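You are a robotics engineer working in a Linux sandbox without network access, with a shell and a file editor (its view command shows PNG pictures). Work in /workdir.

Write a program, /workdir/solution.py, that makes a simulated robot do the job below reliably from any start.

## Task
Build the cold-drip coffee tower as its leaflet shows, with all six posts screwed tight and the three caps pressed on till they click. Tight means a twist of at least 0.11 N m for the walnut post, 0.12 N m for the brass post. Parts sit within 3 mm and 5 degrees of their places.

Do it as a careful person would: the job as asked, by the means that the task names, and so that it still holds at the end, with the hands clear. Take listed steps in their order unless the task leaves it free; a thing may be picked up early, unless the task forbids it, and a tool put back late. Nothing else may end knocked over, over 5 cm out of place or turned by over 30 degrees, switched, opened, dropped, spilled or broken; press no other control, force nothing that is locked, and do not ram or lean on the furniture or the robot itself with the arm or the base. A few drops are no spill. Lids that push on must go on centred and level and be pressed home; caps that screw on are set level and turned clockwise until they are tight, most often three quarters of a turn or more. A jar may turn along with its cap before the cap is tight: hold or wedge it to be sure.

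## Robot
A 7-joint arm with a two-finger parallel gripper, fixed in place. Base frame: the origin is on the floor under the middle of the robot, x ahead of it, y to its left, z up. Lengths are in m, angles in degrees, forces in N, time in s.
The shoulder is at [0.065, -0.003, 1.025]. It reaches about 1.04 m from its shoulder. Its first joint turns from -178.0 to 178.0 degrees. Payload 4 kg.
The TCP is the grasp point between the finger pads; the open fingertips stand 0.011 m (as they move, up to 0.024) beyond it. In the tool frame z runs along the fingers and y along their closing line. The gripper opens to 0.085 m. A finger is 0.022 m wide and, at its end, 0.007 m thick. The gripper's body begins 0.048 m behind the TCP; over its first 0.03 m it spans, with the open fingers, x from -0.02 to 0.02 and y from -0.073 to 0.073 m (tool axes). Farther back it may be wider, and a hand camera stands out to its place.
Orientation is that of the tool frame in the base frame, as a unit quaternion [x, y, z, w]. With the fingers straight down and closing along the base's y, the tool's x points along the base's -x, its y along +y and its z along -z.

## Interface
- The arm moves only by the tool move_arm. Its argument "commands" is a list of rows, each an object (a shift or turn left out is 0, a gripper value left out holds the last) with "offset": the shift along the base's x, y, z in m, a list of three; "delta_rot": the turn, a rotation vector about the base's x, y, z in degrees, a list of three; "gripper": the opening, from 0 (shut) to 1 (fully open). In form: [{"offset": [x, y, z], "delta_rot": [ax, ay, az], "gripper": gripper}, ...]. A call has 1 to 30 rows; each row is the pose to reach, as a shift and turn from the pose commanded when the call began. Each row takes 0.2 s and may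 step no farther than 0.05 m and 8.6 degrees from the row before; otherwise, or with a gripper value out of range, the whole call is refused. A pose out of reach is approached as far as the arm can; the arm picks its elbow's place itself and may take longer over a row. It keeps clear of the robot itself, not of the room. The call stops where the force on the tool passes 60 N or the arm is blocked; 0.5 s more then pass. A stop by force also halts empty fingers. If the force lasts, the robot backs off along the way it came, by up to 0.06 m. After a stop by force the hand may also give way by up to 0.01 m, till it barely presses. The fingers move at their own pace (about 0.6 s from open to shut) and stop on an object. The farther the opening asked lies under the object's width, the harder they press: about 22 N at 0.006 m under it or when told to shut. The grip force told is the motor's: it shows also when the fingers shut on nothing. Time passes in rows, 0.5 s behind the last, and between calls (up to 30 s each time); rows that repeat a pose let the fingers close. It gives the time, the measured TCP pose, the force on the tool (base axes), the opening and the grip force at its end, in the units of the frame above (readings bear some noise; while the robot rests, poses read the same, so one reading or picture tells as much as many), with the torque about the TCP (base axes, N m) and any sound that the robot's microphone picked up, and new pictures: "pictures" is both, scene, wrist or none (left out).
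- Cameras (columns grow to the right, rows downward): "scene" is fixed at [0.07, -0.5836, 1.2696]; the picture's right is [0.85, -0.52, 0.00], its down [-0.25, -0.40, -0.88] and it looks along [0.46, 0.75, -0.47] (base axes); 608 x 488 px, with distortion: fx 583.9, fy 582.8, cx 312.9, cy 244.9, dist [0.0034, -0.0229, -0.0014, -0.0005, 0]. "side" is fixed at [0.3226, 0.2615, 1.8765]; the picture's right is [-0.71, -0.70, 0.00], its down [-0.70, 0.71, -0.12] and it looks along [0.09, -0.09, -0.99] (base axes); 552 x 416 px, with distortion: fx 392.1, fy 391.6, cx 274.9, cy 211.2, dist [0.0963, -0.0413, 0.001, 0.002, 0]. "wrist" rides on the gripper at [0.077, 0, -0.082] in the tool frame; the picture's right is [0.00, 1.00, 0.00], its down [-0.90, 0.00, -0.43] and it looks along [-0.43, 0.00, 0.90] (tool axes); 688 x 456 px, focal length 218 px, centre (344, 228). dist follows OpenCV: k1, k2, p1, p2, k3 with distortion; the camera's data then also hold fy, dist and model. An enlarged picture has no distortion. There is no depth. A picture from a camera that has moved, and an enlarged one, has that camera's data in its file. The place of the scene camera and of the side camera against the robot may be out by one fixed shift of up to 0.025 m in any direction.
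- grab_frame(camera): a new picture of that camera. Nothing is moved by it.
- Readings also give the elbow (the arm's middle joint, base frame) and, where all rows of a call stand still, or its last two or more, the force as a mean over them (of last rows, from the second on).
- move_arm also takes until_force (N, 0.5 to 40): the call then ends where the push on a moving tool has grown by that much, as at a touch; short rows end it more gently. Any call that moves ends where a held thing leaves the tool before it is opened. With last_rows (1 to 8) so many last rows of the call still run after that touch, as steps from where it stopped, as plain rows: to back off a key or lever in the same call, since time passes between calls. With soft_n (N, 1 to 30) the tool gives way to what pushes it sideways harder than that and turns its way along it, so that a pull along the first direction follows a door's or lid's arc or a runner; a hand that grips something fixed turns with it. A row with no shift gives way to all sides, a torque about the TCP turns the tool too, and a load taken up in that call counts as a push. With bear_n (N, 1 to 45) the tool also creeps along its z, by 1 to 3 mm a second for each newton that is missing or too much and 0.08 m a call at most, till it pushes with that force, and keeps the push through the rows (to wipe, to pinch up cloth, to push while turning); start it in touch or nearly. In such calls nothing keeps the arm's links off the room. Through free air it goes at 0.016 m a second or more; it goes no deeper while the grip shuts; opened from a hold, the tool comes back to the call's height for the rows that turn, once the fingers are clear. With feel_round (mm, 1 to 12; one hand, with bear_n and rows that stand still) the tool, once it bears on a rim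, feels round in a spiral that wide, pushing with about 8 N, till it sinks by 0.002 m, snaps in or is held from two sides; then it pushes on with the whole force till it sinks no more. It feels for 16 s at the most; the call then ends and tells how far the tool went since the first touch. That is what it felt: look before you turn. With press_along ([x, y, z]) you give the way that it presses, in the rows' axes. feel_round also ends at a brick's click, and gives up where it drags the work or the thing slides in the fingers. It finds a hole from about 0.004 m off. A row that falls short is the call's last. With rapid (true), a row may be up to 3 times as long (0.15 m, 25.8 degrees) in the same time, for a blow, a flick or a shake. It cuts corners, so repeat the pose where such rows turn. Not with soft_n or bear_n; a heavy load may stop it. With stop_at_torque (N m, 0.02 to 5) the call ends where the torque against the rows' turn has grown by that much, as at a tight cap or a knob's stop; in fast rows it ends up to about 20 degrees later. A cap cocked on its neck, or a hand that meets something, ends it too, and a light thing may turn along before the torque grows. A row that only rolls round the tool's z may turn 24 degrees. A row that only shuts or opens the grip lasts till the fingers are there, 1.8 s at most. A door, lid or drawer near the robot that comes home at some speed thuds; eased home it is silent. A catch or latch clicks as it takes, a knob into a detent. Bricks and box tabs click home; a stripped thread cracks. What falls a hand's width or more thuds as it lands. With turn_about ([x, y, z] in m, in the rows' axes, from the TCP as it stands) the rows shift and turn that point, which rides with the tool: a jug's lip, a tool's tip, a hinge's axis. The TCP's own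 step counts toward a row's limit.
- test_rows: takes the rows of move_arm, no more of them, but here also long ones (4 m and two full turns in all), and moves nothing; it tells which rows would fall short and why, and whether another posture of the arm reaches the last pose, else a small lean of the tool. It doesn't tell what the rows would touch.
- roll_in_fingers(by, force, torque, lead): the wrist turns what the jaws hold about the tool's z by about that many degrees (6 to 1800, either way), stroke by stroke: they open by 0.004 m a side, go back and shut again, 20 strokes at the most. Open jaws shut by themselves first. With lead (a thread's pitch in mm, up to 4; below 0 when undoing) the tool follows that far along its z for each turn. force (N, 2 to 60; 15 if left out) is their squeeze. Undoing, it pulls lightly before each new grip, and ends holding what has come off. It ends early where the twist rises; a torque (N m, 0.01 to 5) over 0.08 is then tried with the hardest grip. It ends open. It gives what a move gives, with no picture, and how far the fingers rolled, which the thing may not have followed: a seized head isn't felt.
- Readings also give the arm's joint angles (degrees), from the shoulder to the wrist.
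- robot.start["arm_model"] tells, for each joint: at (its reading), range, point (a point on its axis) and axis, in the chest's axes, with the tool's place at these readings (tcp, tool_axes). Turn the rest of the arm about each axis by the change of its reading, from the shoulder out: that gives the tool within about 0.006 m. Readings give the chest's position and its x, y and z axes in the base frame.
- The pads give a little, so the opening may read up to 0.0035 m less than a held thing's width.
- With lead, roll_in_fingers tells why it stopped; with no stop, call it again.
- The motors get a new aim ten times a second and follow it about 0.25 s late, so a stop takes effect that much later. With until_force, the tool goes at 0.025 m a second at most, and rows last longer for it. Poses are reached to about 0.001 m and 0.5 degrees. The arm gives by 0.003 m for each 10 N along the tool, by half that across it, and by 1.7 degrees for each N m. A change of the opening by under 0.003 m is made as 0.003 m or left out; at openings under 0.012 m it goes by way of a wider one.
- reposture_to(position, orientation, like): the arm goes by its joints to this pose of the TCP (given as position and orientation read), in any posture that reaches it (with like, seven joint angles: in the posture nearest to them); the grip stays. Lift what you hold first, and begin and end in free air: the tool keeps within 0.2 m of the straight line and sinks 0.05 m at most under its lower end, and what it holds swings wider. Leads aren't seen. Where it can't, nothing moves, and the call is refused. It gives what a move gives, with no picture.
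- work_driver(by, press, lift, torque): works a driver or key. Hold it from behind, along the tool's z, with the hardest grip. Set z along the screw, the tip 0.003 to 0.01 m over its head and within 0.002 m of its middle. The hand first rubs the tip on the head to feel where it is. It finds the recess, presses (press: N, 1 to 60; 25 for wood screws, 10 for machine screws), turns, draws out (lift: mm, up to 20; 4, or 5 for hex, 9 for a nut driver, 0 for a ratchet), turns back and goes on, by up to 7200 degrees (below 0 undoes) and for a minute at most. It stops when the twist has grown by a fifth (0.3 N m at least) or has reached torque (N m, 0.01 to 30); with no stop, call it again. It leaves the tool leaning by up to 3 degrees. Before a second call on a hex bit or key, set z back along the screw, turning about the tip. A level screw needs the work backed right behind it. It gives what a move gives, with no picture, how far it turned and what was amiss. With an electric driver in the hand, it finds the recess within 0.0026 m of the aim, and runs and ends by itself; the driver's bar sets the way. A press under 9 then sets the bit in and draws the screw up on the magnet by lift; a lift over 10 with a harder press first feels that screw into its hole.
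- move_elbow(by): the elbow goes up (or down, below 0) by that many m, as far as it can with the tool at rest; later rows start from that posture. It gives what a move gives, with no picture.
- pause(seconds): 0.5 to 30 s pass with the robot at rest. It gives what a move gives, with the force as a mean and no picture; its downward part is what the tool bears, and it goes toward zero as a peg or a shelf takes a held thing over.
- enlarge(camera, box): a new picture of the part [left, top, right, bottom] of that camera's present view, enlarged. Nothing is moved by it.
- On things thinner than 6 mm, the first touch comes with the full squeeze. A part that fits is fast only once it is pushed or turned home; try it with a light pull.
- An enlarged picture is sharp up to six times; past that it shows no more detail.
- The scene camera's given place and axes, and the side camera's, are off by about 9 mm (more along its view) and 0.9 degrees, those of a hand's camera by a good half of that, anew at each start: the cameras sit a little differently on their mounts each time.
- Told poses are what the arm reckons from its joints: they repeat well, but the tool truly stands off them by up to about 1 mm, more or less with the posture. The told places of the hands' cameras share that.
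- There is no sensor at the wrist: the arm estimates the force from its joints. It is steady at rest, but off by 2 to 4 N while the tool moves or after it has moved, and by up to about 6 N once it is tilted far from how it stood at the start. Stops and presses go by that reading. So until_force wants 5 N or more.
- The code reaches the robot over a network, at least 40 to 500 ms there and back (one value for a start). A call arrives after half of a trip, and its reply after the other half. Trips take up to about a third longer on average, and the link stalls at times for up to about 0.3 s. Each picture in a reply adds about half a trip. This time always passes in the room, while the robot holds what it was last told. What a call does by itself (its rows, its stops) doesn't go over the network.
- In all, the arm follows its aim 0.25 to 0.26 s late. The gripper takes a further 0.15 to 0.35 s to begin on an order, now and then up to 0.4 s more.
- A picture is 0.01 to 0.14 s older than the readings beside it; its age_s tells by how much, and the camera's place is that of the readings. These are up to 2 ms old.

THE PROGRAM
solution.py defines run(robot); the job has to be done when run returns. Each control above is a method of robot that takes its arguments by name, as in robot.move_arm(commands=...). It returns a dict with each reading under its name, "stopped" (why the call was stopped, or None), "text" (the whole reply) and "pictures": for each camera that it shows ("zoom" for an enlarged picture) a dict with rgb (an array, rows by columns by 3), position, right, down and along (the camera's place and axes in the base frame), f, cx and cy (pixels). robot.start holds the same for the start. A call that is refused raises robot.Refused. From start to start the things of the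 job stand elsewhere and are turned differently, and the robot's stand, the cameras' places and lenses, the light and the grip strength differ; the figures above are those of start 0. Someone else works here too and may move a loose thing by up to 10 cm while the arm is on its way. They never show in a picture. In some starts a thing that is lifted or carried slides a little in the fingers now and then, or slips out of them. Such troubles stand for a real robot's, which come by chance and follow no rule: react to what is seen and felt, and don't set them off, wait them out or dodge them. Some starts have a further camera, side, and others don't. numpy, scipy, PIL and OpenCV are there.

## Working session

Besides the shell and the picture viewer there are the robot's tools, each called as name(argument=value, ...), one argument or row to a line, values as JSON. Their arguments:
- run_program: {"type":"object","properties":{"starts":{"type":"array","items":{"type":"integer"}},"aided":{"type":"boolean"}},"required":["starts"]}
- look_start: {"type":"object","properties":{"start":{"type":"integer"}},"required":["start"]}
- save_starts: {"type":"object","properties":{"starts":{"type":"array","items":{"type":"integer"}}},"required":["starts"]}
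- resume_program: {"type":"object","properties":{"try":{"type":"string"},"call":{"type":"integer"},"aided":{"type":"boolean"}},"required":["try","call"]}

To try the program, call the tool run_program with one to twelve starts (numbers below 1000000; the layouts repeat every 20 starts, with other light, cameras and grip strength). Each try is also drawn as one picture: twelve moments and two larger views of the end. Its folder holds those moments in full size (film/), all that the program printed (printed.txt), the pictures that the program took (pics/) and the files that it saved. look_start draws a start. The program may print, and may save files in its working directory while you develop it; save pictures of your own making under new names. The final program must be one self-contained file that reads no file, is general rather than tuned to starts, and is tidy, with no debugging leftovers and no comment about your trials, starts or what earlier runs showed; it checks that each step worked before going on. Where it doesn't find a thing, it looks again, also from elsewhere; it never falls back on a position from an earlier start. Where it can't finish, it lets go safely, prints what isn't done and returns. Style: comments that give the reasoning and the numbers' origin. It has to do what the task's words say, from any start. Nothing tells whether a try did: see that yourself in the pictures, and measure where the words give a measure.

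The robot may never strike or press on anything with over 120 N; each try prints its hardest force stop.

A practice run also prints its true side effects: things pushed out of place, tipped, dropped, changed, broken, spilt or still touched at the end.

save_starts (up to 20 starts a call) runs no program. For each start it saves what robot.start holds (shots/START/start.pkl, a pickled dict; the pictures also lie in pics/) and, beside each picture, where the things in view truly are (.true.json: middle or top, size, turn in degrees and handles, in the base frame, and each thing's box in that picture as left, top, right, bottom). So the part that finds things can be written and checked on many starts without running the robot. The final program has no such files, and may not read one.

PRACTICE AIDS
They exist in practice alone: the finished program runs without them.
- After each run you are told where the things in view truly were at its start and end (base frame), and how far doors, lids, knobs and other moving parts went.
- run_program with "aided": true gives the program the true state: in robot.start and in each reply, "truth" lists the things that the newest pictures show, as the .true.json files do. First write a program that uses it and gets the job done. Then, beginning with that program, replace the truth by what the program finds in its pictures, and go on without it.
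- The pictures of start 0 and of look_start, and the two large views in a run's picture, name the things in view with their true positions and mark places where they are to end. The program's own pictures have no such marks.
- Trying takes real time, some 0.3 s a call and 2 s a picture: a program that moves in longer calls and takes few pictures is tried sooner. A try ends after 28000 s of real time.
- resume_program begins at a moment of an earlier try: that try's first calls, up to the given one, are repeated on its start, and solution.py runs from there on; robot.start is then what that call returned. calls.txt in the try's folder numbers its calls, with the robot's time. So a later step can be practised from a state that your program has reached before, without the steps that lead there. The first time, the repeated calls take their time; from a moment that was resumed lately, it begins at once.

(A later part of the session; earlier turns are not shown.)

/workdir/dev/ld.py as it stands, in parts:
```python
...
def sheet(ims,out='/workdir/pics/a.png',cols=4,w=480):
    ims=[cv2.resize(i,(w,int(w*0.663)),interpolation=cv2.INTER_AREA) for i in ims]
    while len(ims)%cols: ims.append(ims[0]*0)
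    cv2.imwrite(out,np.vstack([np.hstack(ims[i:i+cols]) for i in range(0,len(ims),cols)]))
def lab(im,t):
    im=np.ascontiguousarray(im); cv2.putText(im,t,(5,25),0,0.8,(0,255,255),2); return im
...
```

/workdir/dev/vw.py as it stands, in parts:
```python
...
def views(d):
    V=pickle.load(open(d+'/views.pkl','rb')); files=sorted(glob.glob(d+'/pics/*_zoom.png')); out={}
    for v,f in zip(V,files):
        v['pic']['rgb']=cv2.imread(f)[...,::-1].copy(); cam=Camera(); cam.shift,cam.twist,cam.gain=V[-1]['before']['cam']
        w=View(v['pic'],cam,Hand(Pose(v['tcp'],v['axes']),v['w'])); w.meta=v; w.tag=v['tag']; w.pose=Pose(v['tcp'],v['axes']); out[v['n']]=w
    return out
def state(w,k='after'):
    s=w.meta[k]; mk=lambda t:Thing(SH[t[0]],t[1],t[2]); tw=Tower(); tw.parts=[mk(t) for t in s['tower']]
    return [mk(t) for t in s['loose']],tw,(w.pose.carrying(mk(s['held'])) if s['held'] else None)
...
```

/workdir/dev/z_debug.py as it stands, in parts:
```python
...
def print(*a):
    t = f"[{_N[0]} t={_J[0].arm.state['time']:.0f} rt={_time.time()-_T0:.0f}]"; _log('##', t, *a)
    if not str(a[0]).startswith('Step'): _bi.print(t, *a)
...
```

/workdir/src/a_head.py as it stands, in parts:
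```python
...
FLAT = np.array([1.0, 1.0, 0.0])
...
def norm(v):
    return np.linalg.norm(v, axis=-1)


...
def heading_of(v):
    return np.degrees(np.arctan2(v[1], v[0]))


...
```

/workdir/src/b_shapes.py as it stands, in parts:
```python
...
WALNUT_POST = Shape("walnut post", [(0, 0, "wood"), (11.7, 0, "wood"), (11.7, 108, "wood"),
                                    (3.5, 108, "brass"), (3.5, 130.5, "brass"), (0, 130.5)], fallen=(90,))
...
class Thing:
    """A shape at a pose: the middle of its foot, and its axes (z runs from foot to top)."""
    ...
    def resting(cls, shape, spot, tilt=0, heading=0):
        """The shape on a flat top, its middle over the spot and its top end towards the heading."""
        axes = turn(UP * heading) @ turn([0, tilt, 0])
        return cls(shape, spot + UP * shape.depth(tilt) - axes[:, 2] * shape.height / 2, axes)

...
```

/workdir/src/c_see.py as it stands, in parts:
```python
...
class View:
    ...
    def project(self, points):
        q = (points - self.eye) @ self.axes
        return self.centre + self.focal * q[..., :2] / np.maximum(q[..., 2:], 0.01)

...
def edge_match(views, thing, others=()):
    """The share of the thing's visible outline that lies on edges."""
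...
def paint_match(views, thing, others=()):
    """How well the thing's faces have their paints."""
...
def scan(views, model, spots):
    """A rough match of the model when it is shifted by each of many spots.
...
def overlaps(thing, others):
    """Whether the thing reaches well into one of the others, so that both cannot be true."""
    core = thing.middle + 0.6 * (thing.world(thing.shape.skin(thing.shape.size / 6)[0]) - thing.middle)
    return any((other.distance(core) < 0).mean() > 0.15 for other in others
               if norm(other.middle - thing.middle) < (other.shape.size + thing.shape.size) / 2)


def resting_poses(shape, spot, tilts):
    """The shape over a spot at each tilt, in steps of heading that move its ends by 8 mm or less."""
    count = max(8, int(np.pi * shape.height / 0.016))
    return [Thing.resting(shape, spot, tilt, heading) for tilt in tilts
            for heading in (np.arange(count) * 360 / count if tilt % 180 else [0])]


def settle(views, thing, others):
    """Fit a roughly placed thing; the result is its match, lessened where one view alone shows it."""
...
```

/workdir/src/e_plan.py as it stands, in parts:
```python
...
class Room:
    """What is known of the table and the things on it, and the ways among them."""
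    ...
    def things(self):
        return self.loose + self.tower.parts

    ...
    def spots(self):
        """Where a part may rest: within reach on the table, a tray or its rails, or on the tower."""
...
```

View /workdir/runs/011_start60/film.png

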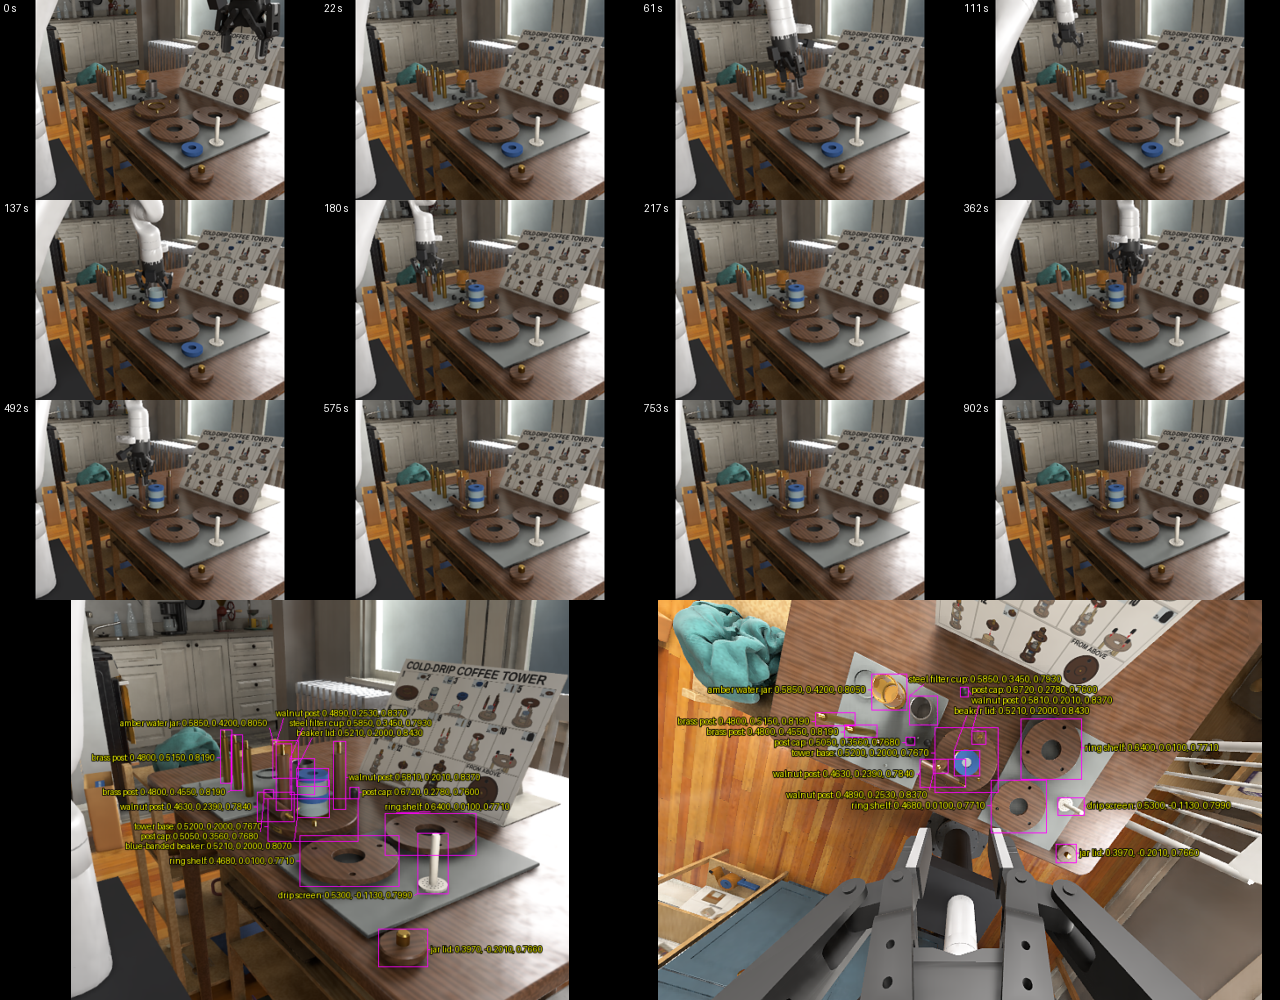

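```bash
cd /workdir/runs; awk '/Step 2 of/{f=1} f' 011_start60/dbg.txt | cut -c1-250 | head -16; grep -A14 "^survey" 011_start60/dbg.txt | grep -E "walnut|survey"; grep -E "^confirm" 011_start60/dbg.txt; sed -n 60,66p 011_start60/calls.txt | cut -c1-400
```

```text
## [57 t=168 rt=310] Step 2 of 17 is done: beaker lid.
TRANSFER walnut post@[413.8 395.6 756.8] tilt 0.0 h-180 -> walnut post@[580.1 200.6 770.8] tilt 0.0 h0 lean 0/0 [-0.  55.6  3.2] [ 0.  60.8  5.9]
  58 move_a 10  t=175 p=[413.1 395.7 935.7] e=[-0.7  0.1  0.1] F=[-0.9 -0.9 -0.4] w=38.0 j=[ 40  36 -14  78   9  67 -10] el=40  
confirm 59 walnut post@[413.8 395.6 756.8] tilt 0.2 h-5 m=0.47 e=0.58
  60 move_a 16 {'until_force': 8} t=180 p=[414.6 395.3 859.8] e=[ 0.4 -0.3  0.4] F=[-1.1  0.5  1.6] w=38.0 j=[ 40  41 -13  84  10  56 -10] el=42  
  61 move_a 1  t=181 p=[414.6 395.  859.8] e=[ 0.4 -0.6  0.4] F=[-1.1 -0.2  2. ] w=24.0 j=[ 40  41 -13  84  10  56 -10] el=42  
  62 move_a 4  t=183 p=[415.  395.3 874.8] e=[ 0.8 -0.3  0.4] F=[ 0.2 -0.9 -2. ] w=24.0 j=[ 40  40 -13  83  10  58 -10] el=42  
  63 move_a 17  t=186 p=[519.7 258.8 990.4] e=[0. 0. 0.] F=[-0.9 -0.3 -0.1] w=12.0 j=[24 34 -8 70  4 78 -8] el=24 {'heard': 'thud'} stopped in row 11: the held thing left the tool; the commanded pose is now the measured on
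LOWERED walnut post foot off [-64.   57.7 116.7] tilt 2.0
## [63 t=186 rt=335]   the part slipped out of the fingers
  64 move_a 8  t=188 p=[ 519.2  258.5 1199.1] e=[-0.5 -0.3  0.3] F=[-1.4 -0.2 -0.1] w=12.0 j=[ 26  33  -7  33   4 112  -6] el=16  
  65 repost 0  t=191 p=[ 361.2  359.7 1199.2] e=[0. 0. 0.] F=[-0.4 -1.5 -0.9] w=12.0 j=[49 15 -2 61  1 94  0] el=8  
  66 move_a 6  t=193 p=[ 330.4  385.4 1198.8] e=[ 0.8  0.4 -0. ] F=[ 0.1 -1.  -0.2] w=12.0 j=[52 15 -4 61  1 93 -1] el=12  
  68 move_a 9  t=196 p=[ 359.9  520.  1198.1] e=[-0.1  0.4 -0.7] F=[-0.4 -0.9 -1. ] w=12.0 j=[58 33 -6 34  4 98 -1] el=13  
  70 move_a 10  t=200 p=[ 512.9  393.1 1198.6] e=[ 0.1 -0.5 -0.2] F=[-1.3 -1.7 -0.8] w=12.0 j=[40 33 -2 34  1 98  0] el=8  
  72 move_a 10  t=203 p=[ 612.2  233.7 1199. ] e=[-0.1 -0.7  0.2] F=[-0.7  0.9 -1.4] w=12.0 j=[24 22  2 57 -2 75  1] el=2  
survey board 2040 tower ('base@[519.4 200.1 748.8] tilt 0.0 h0', np.float64(0.0), np.float64(0.6)) 
     walnut post@[414.2 514.7 758.4] tilt 0.4 h115 0.51 
     walnut post@[413.9 455.3 757.8] tilt 0.0 h-60 0.51 
     walnut post@[413.4 395.8 756.8] tilt 0.3 h-18 0.50 
survey board 2108 tower ('base@[519.1 200.2 748.8] tilt 0.0 h0', np.float64(-0.1), np.float64(0.59)) 
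     walnut post@[413.4 515.3 756.9] tilt 0.3 h61 0.50 
     walnut post@[413.5 455.3 757.1] tilt 0.2 h82 0.55 
survey board 2108 tower ('base@[518.9 200.5 748.8] tilt 0.0 h0', np.float64(0.3), np.float64(0.57)) 
     walnut post@[428.2 607.3 750.6] tilt 88.3 h100 0.22
survey board 2108 tower ('base@[518.7 200.5 748.8] tilt 0.0 h0', np.float64(0.4), np.float64(0.57)) 
## [175 t=658 rt=1095]   no walnut post is to be seen
survey board 2108 tower ('base@[518.8 200.4 748.8] tilt 0.0 h0', np.float64(0.4), np.float64(0.58)) 
## [195 t=721 rt=1195]   no walnut post is to be seen
survey board 2108 tower ('base@[518.8 200.3 748.8] tilt 0.0 h0', np.float64(0.4), np.float64(0.58)) 
## [215 t=784 rt=1300]   no walnut post is to be seen
survey board 2108 tower ('base@[518.8 200.5 748.8] tilt 0.0 h0', np.float64(0.4), np.float64(0.58)) 
     walnut post@[353.6 600.3 752.5] tilt 86.1 h88 0.28
confirm 32 beaker@[520.1 634.3 748.8] tilt 0.2 h67 m=0.77 e=0.82
confirm 46 beaker lid@[ 439.  -112.4  756.8] tilt 0.0 h-119 m=0.77 e=0.80
confirm 59 walnut post@[413.8 395.6 756.8] tilt 0.2 h-5 m=0.47 e=0.58
confirm 87 walnut post@[414.1 455.5 756.8] tilt 0.0 h177 m=0.42 e=0.57
confirm 89 walnut post@[413.7 455.5 756.8] tilt 0.2 h1 m=0.49 e=0.56
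confirm 108 walnut post@[413.7 515.7 756.8] tilt 0.3 h-16 m=0.46 e=0.56
confirm 130 walnut post@[387.2 612.8 750.7] tilt 89.8 h88 m=0.09 e=0.13
confirm 155 walnut post@[430.4 613.5 753.8] tilt 90.3 h104 m=0.06 e=0.08
confirm 239 walnut post@[353.8 605.8 748. ] tilt 88.5 h89 m=0.13 e=0.20
60 179.6 s move_arm
61 181.0 s move_arm
62 182.7 s move_arm
63 185.7 s move_arm
64 188.4 s move_arm
65 190.8 s reposture_to
66 192.9 s move_arm
```

```bash
cd /workdir/runs; for s in 63 66 72; do echo == $s; grep -E "^(sight|confirm|accept|LOWER)" 011_start$s/dbg.txt | grep -E "^(confirm|accept|LOWER)" | cut -c1-100 | sed 's/tilt //; s/foot off //' | awk '{printf "%s | ", $0} /^accept/{print ""}' | sed 's/confirm//g; s/LOWERED [a-z ]*/L/; s/accept [0-9]* [a-z ]*/A/' | sed -E 's/@\[[^]]*\]//g; s/ +/ /g'; done; grep -h "roll_i" 011_start66/dbg.txt | sed -E 's/p=.*el=[-0-9]*//; s/\{.by[^}]*\}//' | cut -c1-170
```

```text
== 63
 32 beaker 0.2 h-36 m=0.65 e=0.65 | L[ 1. 0.4 -0.4] 0.6 | A[ 0.3 0.6 -0.3] 0.0 m=0.78 | 
 45 beaker lid 0.1 h9 m=0.87 e=0.88 | L[1.2 0.3 0. ] 0.0 | A[ 0.4 -0.6 1. ] 0.4 m=0.75 | 
 58 walnut post 0.3 h-10 m=0.50 e=0.56 | L[ 0.5 -0.1 3.5] 0.2 | A[ 0.8 -0.6 3.7] 0.4 m=0.37 | 
 77 walnut post 0.2 h21 m=0.48 e=0.54 | L[0.2 0.5 3.1] 0.2 | A[0.1 0.5 3.6] 0.2 m=0.40 | 
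 96 walnut post 0.3 h-12 m=0.49 e=0.56 | L[0.1 0.5 3.6] 0.2 | A[0.2 0.5 4. ] 0.5 m=0.44 | 
 115 shelf 0.1 h-91 m=0.67 e=0.70 | L[0.8 0.3 0.8] 0.4 | A[ 0.3 -0.4 1.4] 0.1 m=0.35 | 
 128 filter cup 0.4 h38 m=0.55 e=0.62 | L[ 0. 0.4 -1.1] 0.1 | A[ 0.2 0.3 -1.2] 0.3 m=0.48 | 
 141 drip screen 0.1 h77 m=0.14 e=0.18 | 165 drip screen 0.0 h165 m=0.62 e=0.64 | 169 drip screen 0.5 h-17 m=0.79 e=0.79 | L[ 0.8 0.5 -0.8] 0.1 | A[ 0.5 0.2 -0.5] 0.7 m=0.56 | 
 183 brass post 0.3 h22 m=0.52 e=0.58 | L[0.6 0.3 3.8] 0.2 | A[0.7 0.2 4.2] 0.4 m=0.41 | 
 202 brass post 0.3 h14 m=0.56 e=0.64 | L[ 0.6 -0. 3.6] 0.1 | A[ 0.5 -0.1 3.9] 0.5 m=0.49 | 
 221 brass post 0.3 h12 m=0.52 e=0.64 | L[-1. 0.1 3.5] 0.4 | A[-0.5 -0.1 3.8] 0.5 m=0.39 | 
 241 shelf 0.1 h32 m=0.71 e=0.78 | L[ 0.5 0. -0.3] 0.2 | A[ 0.4 -0.1 -0.2] 0.4 m=0.62 | 
 256 cap 0.0 h49 m=0.61 e=0.66 | 258 cap 0.0 h-48 m=0.74 e=0.79 | L[-0.1 -0.5 1.7] 0.1 | A[-0. -0.7 2. ] 0.2 m=0.57 | 
== 66
 31 beaker 0.1 h168 m=0.00 e=0.06 | 55 beaker 180.0 h-145 m=0.65 e=0.73 | 57 beaker 179.8 h111 m=0.80 e=0.85 | L[ 0.1 0.1 -1.4] 89.7 | 73 beaker 90.0 h-94 m=0.57 e=0.59 | 76 beaker 89.6 h-94 m=0.71 e=0.72 | LOWERED beaker [ 0. 0.2 -1.1] 0.1 | 92 beaker 0.0 h4 m=0.67 e=0.73 | 94 beaker 0.2 h9 m=0.74 e=0.76 | LOWERED beaker [ 0.1 0.5 -0.2] 0.2 | A[ 0.3 0.3 -0.2] 0.0 m=0.71 | 
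 107 beaker lid 0.1 h-130 m=0.80 e=0.82 | L[-0.1 0.4 -0.2] 0.0 | A[-0.2 0.3 -0. ] 0.3 m=0.81 | 
 121 walnut post 0.2 h33 m=0.54 e=0.59 | L[ 0.3 -0.4 3.3] 0.1 | A[ 0.2 -0.4 3.8] 0.4 m=0.37 | 
 140 walnut post 0.2 h12 m=0.54 e=0.60 | L[0. 0.7 3.5] 0.2 | A[0.3 0.4 3.7] 0.2 m=0.42 | 
 159 walnut post 0.3 h-9 m=0.53 e=0.59 | L[-0.7 0.6 4. ] 0.2 | A[-0.3 0.2 4.3] 0.4 m=0.46 | 
 179 shelf 0.1 h13 m=0.75 e=0.76 | L[ 0.3 -0.3 -0.3] 0.2 | A[ 0.5 -0.2 -0.5] 0.3 m=0.70 | 
 192 filter cup 0.6 h48 m=0.53 e=0.63 | L[ 0.3 0.1 -0.9] 0.2 | A[ 0.6 0.2 -1.3] 0.3 m=0.42 | 
 205 drip screen 0.5 h-15 m=0.80 e=0.83 | L[ 1.1 0.9 -1. ] 0.4 | A[-0.2 -0.1 0.5] 0.7 m=0.57 | 
 219 brass post 0.2 h60 m=0.57 e=0.64 | L[0.1 0.2 3.8] 0.2 | A[0.6 0.5 3.7] 0.3 m=0.47 | 
 238 brass post 0.3 h17 m=0.57 e=0.65 | L[-2.3 0.4 3.6] 0.5 | A[-1.5 0.6 3.6] 0.5 m=0.52 | 
 282 brass post 0.3 h21 m=0.58 e=0.65 | L[0.3 0.3 4.6] 0.3 | A[0.1 0.3 4.9] 0.4 m=0.51 | 
 305 shelf 0.0 h64 m=0.71 e=0.75 | L[ 0.4 0.2 -0.4] 0.1 | A[ 0.6 0.5 -0.6] 0.1 m=0.52 | 
 320 cap 0.0 h164 m=0.70 e=0.78 | 323 cap 0.1 h100 m=0.54 e=0.72 | L[ 3.2 -3.2 25.8] 0.2 | LOWERED cap [ 0.3 -0. 3.9] 0.1 | 369 cap 180.0 h169 m=0.56 e=0.62 | 373 cap 180.0 h166 m=0.68 e=0.81 | LOWERED cap [-0.3 0.1 -0.4] 89.8 | 388 cap 90.0 h90 m=0.60 e=0.65 | 391 cap 90.0 h90 m=0.79 e=0.84 | LOWERED cap [ 0.1 -0.4 -0.2] 0.1 | 407 cap 0.0 h164 m=0.66 e=0.71 | 409 cap 0.0 h-37 m=0.66 e=0.69 | LOWERED cap [ 0.7 -0.2 1.9] 0.4 | A[0.7 0. 2.2] 0.2 m=0.64 | 
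== 72
 31 beaker 0.1 h84 m=0.68 e=0.74 | L[0.3 0.2 0.3] 0.1 | A[ 0.6 -0.2 0.1] 0.4 m=0.70 | 
 45 beaker lid 0.1 h-74 m=0.82 e=0.82 | L[ 0.3 0.3 -0.2] 0.2 | A[ 0.2 0.7 -0.2] 0.3 m=0.81 | 
 58 walnut post 0.1 h-3 m=0.51 e=0.59 | L[ 0.3 -0.5 4. ] 0.4 | A[ 0.7 -0.4 4.3] 0.4 m=0.36 | 
 78 walnut post 0.1 h-6 m=0.49 e=0.58 | L[-0.4 0.3 4.1] 0.2 | A[-0.5 0.6 4.8] 0.3 m=0.38 | 
 99 walnut post 0.2 h-11 m=0.47 e=0.57 | L[-0.1 0.1 3.8] 0.3 | A[0. 0.5 4. ] 0.4 m=0.41 | 
 120 shelf 0.2 h-36 m=0.71 e=0.79 | L[0.1 0.1 0.5] 0.2 | A[0.1 0.1 0.4] 0.3 m=0.56 | 
 133 filter cup 0.3 h42 m=0.44 e=0.59 | L[ 0.4 0.1 -0.7] 0.2 | A[ 0.5 0.2 -0.9] 0.2 m=0.39 | 
 146 drip screen 0.5 h-36 m=0.52 e=0.78 | L[ 1. 0.2 -1.1] 0.1 | A[ 0.4 0.4 -0.6] 0.7 m=0.56 | 
 160 brass post 0.2 h38 m=0.50 e=0.56 | L[-0. 0.1 3.9] 0.2 | A[0.3 0.4 4. ] 0.4 m=0.36 | 
 179 brass post 0.2 h29 m=0.56 e=0.64 | L[0.6 1. 4. ] 0.3 | A[0.2 0.8 4.5] 0.4 m=0.48 | 
 200 brass post 0.2 h28 m=0.57 e=0.65 | L[ 0.8 -0.1 4.1] 0.2 | A[ 0.9 -0.1 4.3] 0.3 m=0.41 | 
 223 shelf 0.1 h108 m=0.68 e=0.78 | L[-0.2 -0.8 0.2] 0.1 | A[ 0. -0.9 -0. ] 0.1 m=0.60 | 
 239 cap 0.0 h82 m=0.61 e=0.66 | 241 cap 0.0 h90 m=0.73 e=0.80 | L[-0. -0.4 0.8] 0.3 | A[-0.4 -0. 1.3] 0.2 m=0.63 | 
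  135 roll_i 0  t=392  {'fingers rolled': 900.0, 'strokes': 6} 
  136 roll_i 0  t=417  {'fingers rolled': 143.0, 'strokes': 3} the twist at the wrist rose to the torque asked for
  154 roll_i 0  t=516  {'fingers rolled': 910.0, 'strokes': 6} 
  155 roll_i 0  t=550  {'fingers rolled': 144.0, 'strokes': 4} the twist at the wrist rose to the torque asked for
  173 roll_i 0  t=650  {'fingers rolled': 920.0, 'strokes': 6} 
  174 roll_i 0  t=675  {'fingers rolled': 143.0, 'strokes': 3} the twist at the wrist rose to the torque asked for
  233 roll_i 0  t=857  {'fingers rolled': 890.0, 'strokes': 6} 
  234 roll_i 0  t=892  {'fingers rolled': 193.0, 'strokes': 4} the twist at the wrist rose to the torque asked for
  252 roll_i 0  t=988  {'fingers rolled': 910.0, 'strokes': 6} 
  253 roll_i 0  t=1014  {'fingers rolled': 140.0, 'strokes': 3} it turns too hard, or the strokes slip, at about 0.13 N m
  278 roll_i 0  t=1083  {'fingers rolled': 39.0, 'strokes': 2} the twist at the wrist rose to the torque asked for
  297 roll_i 0  t=1184  {'fingers rolled': 920.0, 'strokes': 6} 
  298 roll_i 0  t=1210  {'fingers rolled': 140.0, 'strokes': 3} the twist at the wrist rose to the torque asked for
```

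```bash
cd /workdir/runs; sed -n '/^confirm 323/,/^## .338/p' 011_start66/dbg.txt | cut -c1-220; sed -n '/^## .338/,/^confirm 369/p' 011_start66/dbg.txt | grep -v "^  [0-9]* move_a [0-9]*  t" | cut -c1-200;  grep -h "until_force': 26" 011_start{66,72}/dbg.txt | cut -c1-220; grep -h -B3 -A3 "left the tool" 007_start*/printed.txt | cut -c1-200 | head -30
```

```text
confirm 323 cap@[444.1 268.9 756.7] tilt 0.1 h100 m=0.54 e=0.72
  324 move_a 10 {'until_force': 8} t=1268 p=[443.6 269.9 785.4] e=[-0.2 -0.3 -0.1] F=[-0.1 -1.   1.8] w=32.9 j=[ 32  43 -11  98  18  44  51] el=41  
  325 move_a 1  t=1269 p=[443.7 269.9 785.4] e=[-0.1 -0.3 -0.1] F=[-0.2 -1.   1.9] w=18.7 j=[ 32  43 -11  98  18  44  51] el=41  
  326 move_a 4  t=1271 p=[443.6 270.3 801. ] e=[-0.2  0.1  0.5] F=[ 0.9  0.2 -0.5] w=18.7 j=[ 31  42 -11  98  18  46  52] el=42  
  327 move_a 24  t=1276 p=[ 630.8  199.1 1065.1] e=[-0.8 -0.5 -0.4] F=[ 1.8 -0.6  1.4] w=18.7 j=[ 20  51   3  23  -3 111  -2] el=3  
sight 328 held moved [0.2 0.7 2.6] [-0.  -0.3  0. ] goal [ 630.6  198.5 1003.8] moved [ 0.1 -0.9  0. ] yaw -0.1 e=0.73 p=0.89 tower=0.50
  329 move_a 2  t=1278 p=[ 631.6  199.6 1047.9] e=[ 0.1  0.2 -0.2] F=[ 1.9 -1.1  1.7] w=18.7 j=[ 20  51   3  27  -3 108  -3] el=2  
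sight 330 held moved [-0.1  0.5 -0. ] [-0.1 -0.3  0. ] goal [ 630.7  198.6 1003.8] moved [0.1 0.  0. ] yaw -0.1 e=0.70 p=0.88 tower=0.52
  331 move_a 10 {'until_force': 10} t=1282 p=[ 631.2  199.2 1047.8] e=[0. 0. 0.] F=[ 1.5 -2.   2.5] w=18.7 j=[ 19  50   3  28  -3 107  -3] el=2  stopped in row 6: the force on the tool changed by as much as was asked; th
  332 move_a 2  t=1283 p=[ 631.5  200.  1067.4] e=[ 0.3  0.8 -0.6] F=[ 0.7 -0.9  0.4] w=18.7 j=[ 19  53   3  20  -3 113  -4] el=3  
sight 333 held moved [ 0.1 -0.1  0.1] [ 0.  -0.2 -0. ] goal [ 630.8  198.6 1003.8] moved [0.1 0.  0. ] yaw -0.1 e=0.72 p=0.87 tower=0.51
  334 move_a 2  t=1285 p=[ 631.   199.3 1048. ] e=[-0.2 -0.3 -0.1] F=[ 1.  -1.   2.1] w=18.7 j=[ 19  50   3  28  -3 106  -3] el=2  
sight 335 held moved [-0.3  0.2 -0.1] [-0.1 -0.3  0. ] goal [ 630.7  198.5 1003.8] moved [-0.1 -0.1  0. ] yaw -0.2 e=0.72 p=0.88 tower=0.44
  336 move_a 10 {'until_force': 10} t=1288 p=[ 630.9  199.2 1047.8] e=[0. 0. 0.] F=[ 0.8 -1.1  3.9] w=18.7 j=[ 19  50   3  29  -3 106  -4] el=2  stopped in row 6: the force on the tool changed by as much as was asked; th
  337 move_a 2 {'bear_n': 10, 'feel_round': 3, 'press_along': [0, 0, -1]} t=1305 p=[ 633.5  200.1 1046.3] e=[ 2.6  0.9 -1.5] F=[-1.2  3.  10.1] w=17.5 j=[ 19  50   3  28  -4 106  -4] el=3  
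  338 move_a 2  t=1307 p=[ 634.4  196.6 1060.8] e=[ 3.5 -2.6 -7.2] F=[ 0.8 -1.8  1.9] w=17.5 j=[ 19  52   3  23  -3 110  -4] el=3  
LOWERED cap foot off [ 3.2 -3.2 25.8] tilt 0.2
## [338 t=1307 rt=2165]   the arm fell short of its aim
## [338 t=1307 rt=2165]   the arm fell short of its aim
sight 340 held moved [-0.1 -0.2  0. ] [ 0.1 -0.  -0. ] goal [ 564.  -220.   748.7] moved [0. 0. 0.] yaw -0.2 e=0.75 p=0.64 tower=0.00
sight 342 held moved [-0.1 -0.1 -0. ] [ 0.  -0.1 -0. ] goal [ 564.  -220.   748.7] moved [0. 0. 0.] yaw -0.2 e=0.69 p=0.68 tower=0.00
  343 move_a 7 {'until_force': 10} t=1318 p=[ 565.4 -219.7  783.8] e=[0. 0. 0.] F=[0.5 0.1 1.9] w=17.5 j=[-19  52   9  77  -9  57   6] el=-22  stopped in row 6: the force on the tool changed by as muc
LOWERED cap foot off [ 0.3 -0.   3.9] tilt 0.1
  347 repost 0  t=1328 p=[ 362.5  359.9 1198.7] e=[0. 0. 0.] F=[ 1.8 -1.7  0.4] w=32.9 j=[49 15 -2 61  0 94  0] el=8  
survey board 2108 tower ('base@[570.5 199.  748.8] tilt 0.0 h0', np.float64(-0.2), np.float64(0.58)) 
     jar@[635.8 419.1 756.8] tilt 0.1 h-168 0.55 
     jar lid@[ 694.3 -113.   756.8] tilt 0.5 h-147 0.58 
     cap@[515.6 339.  757.6] tilt 0.6 h-6 0.78 
     cap@[565.6 375.  757.2] tilt 0.3 h29 0.84 
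     cap@[ 566.5 -221.2  754.1] tilt 1.3 h69 0.60
confirm 369 cap@[ 566.2 -220.7  768.7] tilt 180.0 h169 m=0.56 e=0.62
  422 move_a 21 {'until_force': 26} t=1497 p=[ 631.4  197.9 1049.4] e=[ 0.6 -0.5 12.9] F=[-0.1 -0.4 20.7] w=0.0 j=[17 43 -5 42  4 94 -2] el=15 {'heard': 'snap'} 
  445 move_a 21 {'until_force': 26} t=1543 p=[ 631.3  198.5 1049.2] e=[-0.2 -0.2 12.7] F=[ 0.4 -0.8 19.4] w=0.0 j=[19 43 -1 42  0 94  0] el=7  
  468 move_a 21 {'until_force': 26} t=1589 p=[ 630.9  198.4 1049.1] e=[-0.6 -0.2 12.6] F=[-0.5 -1.4 17.2] w=0.0 j=[19 43  1 42 -1 94  0] el=4  
  254 move_a 21 {'until_force': 26} t=1079 p=[ 580.5  100.8 1049.2] e=[-0.3 -0.5 12.7] F=[-3.6 -1.9 18.6] w=0.0 j=[10 31 -1 65  1 84 -1] el=8  
  277 move_a 21 {'until_force': 26} t=1124 p=[ 580.9  101.2 1049.3] e=[ 0.1  0.2 12.8] F=[-2.6 -1.4 19.7] w=0.0 j=[12 31  1 64 -1 84  1] el=3  
  300 move_a 21 {'until_force': 26} t=1168 p=[ 580.8  100.6 1049.4] e=[-0.  -0.5 12.9] F=[-3.4 -2.5 19.4] w=0.0 j=[12 30  3 65 -2 84  1] el=-0  
[repo] t=7.0 rt=9 p=[0.3568, 0.2978, 1.1197] e=[-0.2  0.8 -0.3] F=[0.5, 2.9, -1.0] M=[-0.35, -0.08, -0.13] w=0.0853 ff=0.0 j=[46 14  1 76  0 89  0] stop=None {}
[cal] t=40.8 rt=65 p=[0.4982, 0.0108, 0.9108] e=[ 0.3 -0.2  0. ] F=[0.3, 1.9, -1.4] M=[-0.03, 0.11, -0.12] w=0.0853 ff=0.1 j=[ 15  33  22  90 -11  69  11] stop=None {}
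[grip beaker] t=51.2 rt=81 p=[0.5216, 0.6343, 0.8075] e=[ 0.2  0.  -0.2] F=[0.2, -0.5, -0.8] M=[0.27, -0.15, -0.02] w=0.0575 ff=21.6 j=[55 73  7 23 -7 71  2] stop=None {'mean force': [0.44, -0.22, -0.
[STOP] t=55.0 rt=90 p=[0.5209, 0.6187, 0.9592] e=[0. 0. 0.] F=[1.2, 2.7, -1.2] M=[-0.18, 0.11, -0.05] w=0.0503 ff=0.0 j=[54 62  7 21 -7 80  1] stop=stopped in row 5: the held thing left the tool; the 
[hover beaker] t=55.0 rt=90 p=[0.5209, 0.6187, 0.9592] e=[0. 0. 0.] F=[1.2, 2.7, -1.2] M=[-0.18, 0.11, -0.05] w=0.0503 ff=0.0 j=[54 62  7 21 -7 80  1] stop=stopped in row 5: the held thing left the to
[down beaker] t=58.1 rt=95 p=[0.521, 0.6185, 0.9407] e=[ 0.1 -0.2  0.5] F=[0.7, 0.2, 0.0] M=[0.12, 0.13, 0.09] w=0.0503 ff=0.0 j=[55 62  7 25 -6 77  1] stop=None {}
    gap 111.0
[grip lid] t=71.6 rt=117 p=[0.44, -0.1129, 0.7865] e=[-0.4 -0.2  0.8] F=[0.3, 1.3, 0.6] M=[-0.13, 0.05, -0.05] w=0.0537 ff=9.7 j=[ -1  36  22 116 -24  32  23] stop=None {'mean force': [0.5, 1.08, -0.1
--
probe [-0.13, -0.16, -0.14, -0.05, -0.07, -0.17]
[STOP] t=351.5 rt=765 p=[0.4939, -0.0357, 0.7939] e=[0. 0. 0.] F=[0.3, 0.5, 5.0] M=[-0.31, 0.13, -0.3] w=0.0632 ff=1.7 j=[  40   75   92  110  -76   87 -133] stop=stopped in row 4: the force on the to
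[grip shelf] t=357.4 rt=776 p=[0.4942, -0.0353, 0.7974] e=[0.3 0.4 3.5] F=[0.6, 0.9, 9.6] M=[-0.25, 0.29, -0.22] w=0.0469 ff=3.8 j=[  40   74   92  110  -75   87 -134] stop=None {'mean force': [0.6, 1
[STOP] t=359.6 rt=780 p=[0.494, -0.0367, 0.7977] e=[0. 0. 0.] F=[0.1, 1.8, -1.7] M=[-0.05, -0.03, -0.12] w=0.0456 ff=0.5 j=[  40   77   95  109  -76   90 -167] stop=stopped in row 5: the held thing le
[hover shelf] t=362.6 rt=786 p=[0.4986, -0.0203, 0.936] e=[ -46.9 -177.1   10.2] F=[0.1, 0.1, -0.7] M=[0.13, 0.04, -0.21] w=0.0452 ff=0.0 j=[  38   78  121  100  -72  117 -175] stop=None {'out of reac
[down shelf] t=366.5 rt=790 p=[0.4992, -0.0207, 0.9018] e=[ -46.3 -177.5   10. ] F=[0.7, 0.0, 0.4] M=[0.04, 0.1, -0.02] w=0.0452 ff=0.0 j=[  39   80  117  102  -74  114 -175] stop=None {'stops so far'
    gap 6.0
--
[down shelf] t=654.0 rt=1207 p=[0.5456, 0.157, 1.0094] e=[0.1 0.2 2.6] F=[0.3, 0.3, 3.9] M=[0.33, 0.24, -0.09] w=0.0527 ff=21.5 j=[ -6  35 -42  73  22  80  -5] stop=None {'stops so far': '1, the harde
    gap -1.4
[grip cap] t=665.4 rt=1225 p=[0.6721, 0.2783, 0.7787] e=[-0.3 -0.  -0.1] F=[0.1, 0.9, -1.1] M=[-0.07, 0.06, -0.18] w=0.0187 ff=15.7 j=[ 20  78 -32  20  31  93  -3] stop=None {'mean force': [0.06, 0.8,
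[STOP] t=670.3 rt=1236 p=[0.6809, 0.2824, 0.9855] e=[0. 0. 0.] F=[0.7, 1.2, -2.4] M=[-0.03, 0.18, -0.09] w=0.0109 ff=0.1 j=[ 20  61 -31  20  28  99  -3] stop=stopped in row 5: the held thing left the 
[hover cap] t=670.3 rt=1236 p=[0.6809, 0.2824, 0.9855] e=[0. 0. 0.] F=[0.7, 1.2, -2.4] M=[-0.03, 0.18, -0.09] w=0.0109 ff=0.1 j=[ 20  61 -31  20  28  99  -3] stop=stopped in row 5: the held thing left
[down cap] t=673.3 rt=1242 p=[0.6811, 0.2825, 0.9638] e=[0.2 0.1 0.3] F=[1.1, 1.4, -0.1] M=[-0.07, 0.06, -0.12] w=0.0109 ff=0.0 j=[ 18  61 -32  26  28  95  -4] stop=None {'stops so far': '1, the harde
    gap -70.0
[cap touch] t=682.6 rt=1255 p=[0.4899, 0.2532, 1.0449] e=[0.  0.1 0.2] F=[-0.9, 1.6, 0.6] M=[-0.16, -0.19, -0.08] w=0.0 ff=18.1 j=[  9  31 -38  71  19  84 -15] stop=None {'stops so far': '1, the harde
--
[roll] t=296.0 rt=634 p=[0.4902, 0.2027, 0.8783] e=[0. 0. 0.] F=[0.4, 1.1, -0.7] M=[-0.12, 0.19, -0.03] w=0.0356 ff=0.2 j=[  60   42   57   97  -39   63 -175] stop=None {'mean force': [0.21, 0.98, -0.
probe [-0.04, -0.19, -0.15, -0.08, -0.19, -0.24]
[STOP] t=309.9 rt=669 p=[0.4941, -0.0864, 0.788] e=[0. 0. 0.] F=[-1.6, -0.3, 5.7] M=[-0.22, 0.21, -0.2] w=0.0784 ff=2.6 j=[  33   75   90  108  -76   86 -133] stop=stopped in row 4: the force on the t
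[STOP] t=312.5 rt=677 p=[0.4966, -0.0882, 0.7984] e=[0. 0. 0.] F=[-1.3, 0.7, 4.8] M=[-0.12, 0.26, -0.07] w=0.0416 ff=0.3 j=[  33   74   91  108  -75   86 -134] stop=stopped in row 1: the held thing le
```

```bash
cd /workdir; cat dev/vw.py dev/ld.py; ls runs/011_start60 runs/011_start60/pics | head -30
```

```text
from ld import *
def views(d):
    V=pickle.load(open(d+'/views.pkl','rb')); files=sorted(glob.glob(d+'/pics/*_zoom.png')); out={}
    for v,f in zip(V,files):
        v['pic']['rgb']=cv2.imread(f)[...,::-1].copy(); cam=Camera(); cam.shift,cam.twist,cam.gain=V[-1]['before']['cam']
        w=View(v['pic'],cam,Hand(Pose(v['tcp'],v['axes']),v['w'])); w.meta=v; w.tag=v['tag']; w.pose=Pose(v['tcp'],v['axes']); out[v['n']]=w
    return out
def state(w,k='after'):
    s=w.meta[k]; mk=lambda t:Thing(SH[t[0]],t[1],t[2]); tw=Tower(); tw.parts=[mk(t) for t in s['tower']]
    return [mk(t) for t in s['loose']],tw,(w.pose.carrying(mk(s['held'])) if s['held'] else None)
def overlay(w,k='after'):
    L,tw,h=state(w,k); return draw(w,L+tw.parts+([h] if h else []))
if __name__=='__main__':
    ims=[]; C={}
    for a in sys.argv[1:]:
        if '_' in a: d='/workdir/runs/'+a; V=views(d)
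        else: ims.append(lab(overlay(V[int(a)]),f'{d[-3:]} {a} {V[int(a)].tag}'))
    sheet(ims,cols=min(3,len(ims)) if len(ims)!=4 else 2,w=688 if len(ims)<7 else 600)
import sys,pickle,glob,time,os
import numpy as np
np.set_printoptions(suppress=True,linewidth=170,precision=2)
for f in sorted(glob.glob('/workdir/src/[a-y]_*.py')): exec(compile(open(f).read(),f,'exec'))
NAMES={'tower base':BASE,'ring shelf':SHELF,'blue-banded beaker':BEAKER,'beaker lid':LID,'steel filter cup':CUP,'drip screen':SCREEN,'amber water jar':JAR,'jar lid':JAR_LID,'walnut post':WALNUT_POST,'brass post':BRASS_POST,'post cap':CAP}
def truth_things(T):
    out=[]
    for t in T:
        s=NAMES[t['name']]; th=Thing(s,t['centre'][:2]+[t['foot_top_z'][0]]); th.ttilt=t['tilt']; th.centre=np.array(t['centre']); out.append(th)
    return out
def load(d):
    L=pickle.load(open(d+'/log.pkl','rb'))
    if os.path.exists(d+'/truth.pkl'): T=pickle.load(open(d+'/truth.pkl','rb'))
    else:
        import json; T=json.load(open(f"/workdir/shots/{int(d.split('start')[-1])%20}/pics/000_scene.true.json"))['things']
    return L,truth_things(T)
def draw(v,things,others=None,scale=1,crop=None):
    im=cv2.resize(v.rgb[...,::-1].copy(),None,fx=scale,fy=scale,interpolation=cv2.INTER_CUBIC)
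    for t in things:
        P,_=v.outline(t,list(things if others is None else others),6*v.pixel_size(t.middle)/scale)
        for u in v.project(P): cv2.circle(im,(int((u[0]+.5)*scale*16-8),int((u[1]+.5)*scale*16-8)),12,(0,255,0),-1,cv2.LINE_AA,4)
    return im
def sheet(ims,out='/workdir/pics/a.png',cols=4,w=480):
    ims=[cv2.resize(i,(w,int(w*0.663)),interpolation=cv2.INTER_AREA) for i in ims]
    while len(ims)%cols: ims.append(ims[0]*0)
    cv2.imwrite(out,np.vstack([np.hstack(ims[i:i+cols]) for i in range(0,len(ims),cols)]))
def lab(im,t):
    im=np.ascontiguousarray(im); cv2.putText(im,t,(5,25),0,0.8,(0,255,255),2); return im
def setup(d,cal=True):
    L,T=load(d); cam=Camera()
    if cal: cam.shift,cam.twist=pickle.load(open('/workdir/dev/cams.pkl','rb'))[d]
    VS=[View(l['pic'],cam) for l in L if l['tag']=='survey']
    G=np.stack(np.meshgrid(np.arange(.4,.8,.01),np.arange(-.2,.6,.01),[.75]),-1).reshape(-1,3)
    c=np.concatenate([a[b] for a,b in (v.read(v.smooth,G) for v in VS)]); cam.gain=WOOD_COLOUR/np.median(c[(c[:,0]>1.2*c[:,2])],0)
    return L,T,cam,VS
def grid(step,zs,x=(.32,.9),y=(-.36,.76)): return np.stack(np.meshgrid(np.arange(*x,step),np.arange(*y,step),zs),-1).reshape(-1,3)
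SH={s.name:s for s in NAMES.values()}
def found(d): return [Thing(SH[n],f,a) for n,f,a in pickle.load(open(d+'/found.pkl','rb'))]
def crop(v,t,K,r=40,sc=4):
    u=(v.project(t.middle)*sc).astype(int); im=np.pad(draw(v,[t],K,sc),((r*sc*3,)*2,(r*sc*3,)*2,(0,0))); u=u+r*sc*3
    return im[u[1]-r*sc:u[1]+r*sc,u[0]-int(r*sc*1.5):u[0]+int(r*sc*1.5)]
runs/011_start60:
calls.txt
dbg.txt
film
film.png
pics
printed.txt
solution.py
views.pkl

runs/011_start60/pics:
000_scene.json
000_scene.png
000_side.json
000_side.png
000_wrist.json
000_wrist.png
005_zoom.json
005_zoom.png
008_zoom.json
008_zoom.png
010_zoom.json
010_zoom.png
013_zoom.json
013_zoom.png
015_zoom.json
015_zoom.png
018_zoom.json
018_zoom.png
020_zoom.json
```

```bash
cd /workdir/dev; export OMP_NUM_THREADS=1 OPENBLAS_NUM_THREADS=1; cat > t9.py <<'E'
from vw import *
V=views('/workdir/runs/011_start60'); ks=[k for k in V if V[k].tag=='overview']; print(ks)
P=np.array([.462,.239,.783]); ims=[]
for k in ks[9:18]:
    v=V[k]; u=v.project(P).astype(int); im=np.pad(v.rgb[...,::-1],((300,300),(300,300),(0,0))); u=u+300
    ims.append(lab(cv2.resize(im[u[1]-66:u[1]+66,u[0]-100:u[0]+100],None,fx=2.4,fy=2.4,interpolation=cv2.INTER_CUBIC),str(k)))
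sheet(ims,cols=3,w=440)
E
python t9.py
```

```text
[4, 6, 8, 10, 12, 14, 16, 18, 20, 67, 69, 71, 73, 75, 77, 79, 81, 83, 134, 136, 138, 140, 142, 144, 146, 148, 150, 159, 161, 163, 165, 167, 169, 171, 173, 175, 179, 181, 183, 185, 187, 189, 191, 193, 195, 199, 201, 203, 205, 207, 209, 211, 213, 215, 219, 221, 223, 225, 227, 229, 231, 233, 235]
```

View /workdir/pics/a.png

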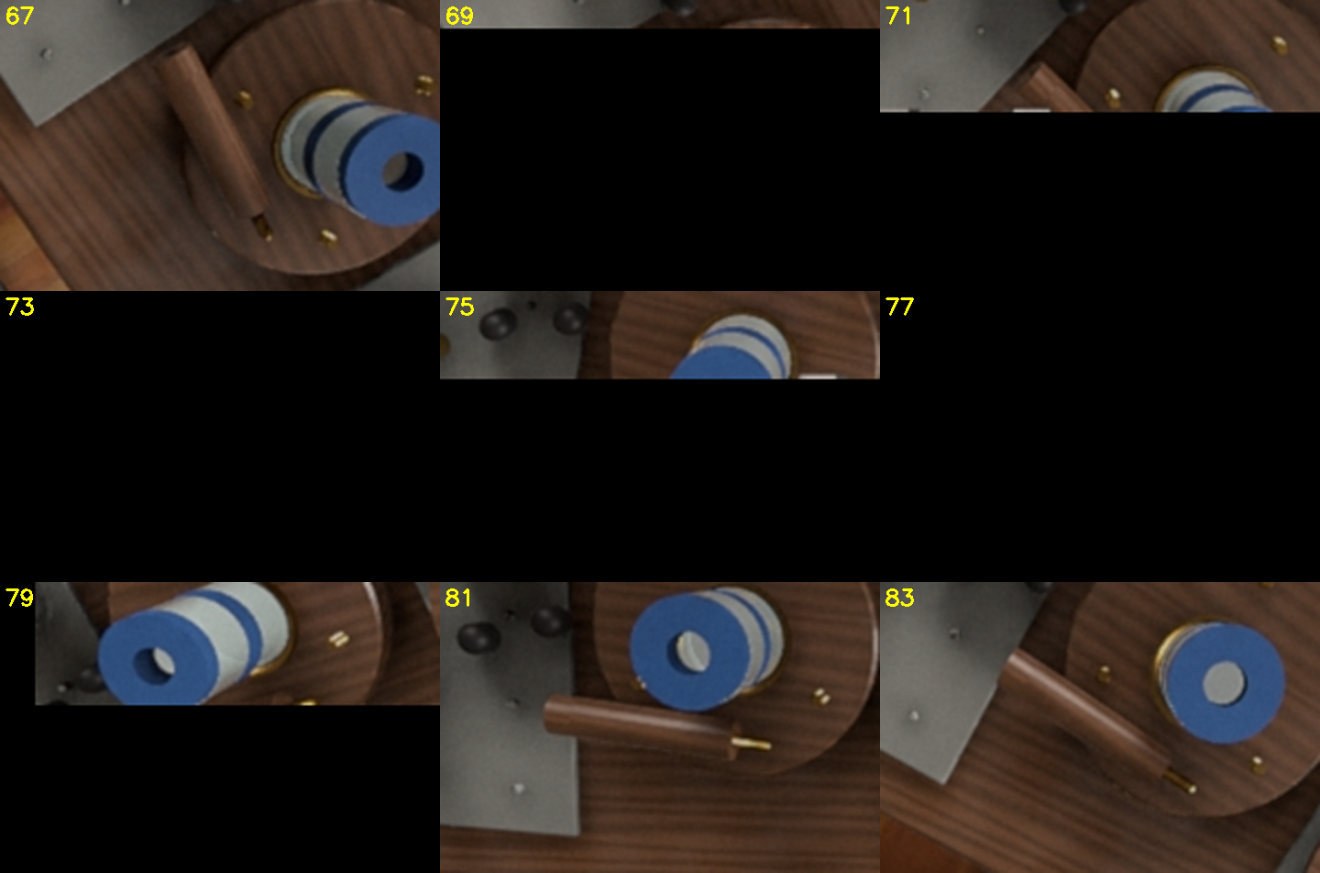

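```bash
cd /workdir/dev; export OMP_NUM_THREADS=1 OPENBLAS_NUM_THREADS=1; cat > t9.py <<'E'
from vw import *
V=views('/workdir/runs/011_start60'); ks=[k for k in V if V[k].tag=='overview']
for a in (9,18):
    VS=[V[k] for k in ks[a:a+9]]; L,tw,_=state(V[ks[a+8]+ (2 if 0 else 0)],'before'); nxt=min(k for k in V if k>ks[a+8]); L,tw,_=state(V[nxt],'before')
    room=Room(); room.table=.7488; room.loose=[t for t in L if not (t.shape is WALNUT_POST and t.tilt>20)]; room.tower=tw
    for h in (-95,-85):
        t=Thing.resting(WALNUT_POST,np.array([.462,.239,.7708]),90,h)
        print(settle(VS,t,room.things()),t.middle,heading_of(t.axis),t.tilt,edge_match(VS,t,room.things()),paint_match(VS,t,room.things()),overlaps(t,room.things()))
    sp=room.spots(); near=sp[norm((sp-t.middle)*FLAT)<.012]
    t0=time.time()
    for m in resting_poses(WALNUT_POST,np.zeros(3),(90,)):
        s=scan(VS,m,sp); i=s.argmax(); s2=scan(VS,m,near)
        print(f"{heading_of(m.axis):.0f}:{s.max():.2f}@{np.round(sp[i]*100).astype(int)}/{s2.max():.2f}",end=' ')
    print(time.time()-t0)
E
python t9.py
```

```text
0.3987652151982249 [0.46 0.24 0.78] -93.57296566473254 89.38606872130147 0.624765737469933 0.43080857466366956 False
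0.40569610662519345 [0.46 0.24 0.78] -93.19635183048625 89.2860904852512 0.6246282338109657 0.44475732066414575 False
0:0.15@[42 48 75]/0.04 14:0.11@[40 45 76]/0.00 29:0.12@[53 18 77]/0.00 43:0.14@[54 16 77]/0.00 58:0.13@[55 16 77]/0.00 72:0.21@[38 67 76]/0.00 86:0.23@[36 67 75]/0.00 101:0.20@[38 67 75]/0.00 115:0.17@[40 67 75]/0.00 130:0.12@[61 16 76]/0.00 144:0.11@[65 37 76]/0.00 158:0.15@[54 23 77]/0.00 173:0.16@[54 25 77]/0.00 -173:0.22@[52 56 76]/0.00 -158:0.17@[52 56 75]/0.00 -144:0.20@[51 56 75]/0.00 -130:0.15@[50 57 76]/0.00 -115:0.15@[50 56 76]/0.06 -101:0.22@[36 40 75]/0.11 -86:0.24@[47 59 76]/0.19 -72:0.22@[45 59 76]/0.09 -58:0.15@[46 20 76]/0.08 -43:0.17@[54 24 77]/0.02 -29:0.14@[53 23 76]/0.03 -14:0.11@[44 16 76]/0.07 31.931219577789307
0.3360176748149652 [0.46 0.24 0.78] -92.79835855893697 89.40657231953023 0.5670877188242304 0.3786429445727978 False
0.3318713832974422 [0.46 0.24 0.78] -92.71493021974044 89.31399803520729 0.5618508195956438 0.3797146102182226 False
0:0.14@[43 15 76]/0.04 14:0.11@[44 14 76]/0.00 29:0.09@[44 12 76]/0.00 43:0.09@[45 11 76]/0.00 58:0.12@[ 36 -25  76]/0.00 72:0.17@[44 67 75]/0.00 86:0.24@[39 67 75]/0.00 101:0.23@[42 67 75]/0.00 115:0.17@[ 42 -25  76]/0.00 130:0.12@[64 38 76]/0.00 144:0.12@[64 38 76]/0.00 158:0.15@[54 13 76]/0.00 173:0.15@[66 41 76]/0.00 -173:0.14@[52 56 76]/0.00 -158:0.13@[65 46 76]/0.00 -144:0.14@[40 11 76]/0.00 -130:0.15@[51 56 76]/0.00 -115:0.17@[50 56 76]/0.00 -101:0.21@[49 57 76]/0.10 -86:0.17@[46 23 77]/0.17 -72:0.22@[46 57 76]/0.12 -58:0.14@[45 56 76]/0.12 -43:0.11@[44 56 75]/0.05 -29:0.08@[43 54 75]/0.05 -14:0.12@[43 16 76]/0.04 38.50635242462158
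```

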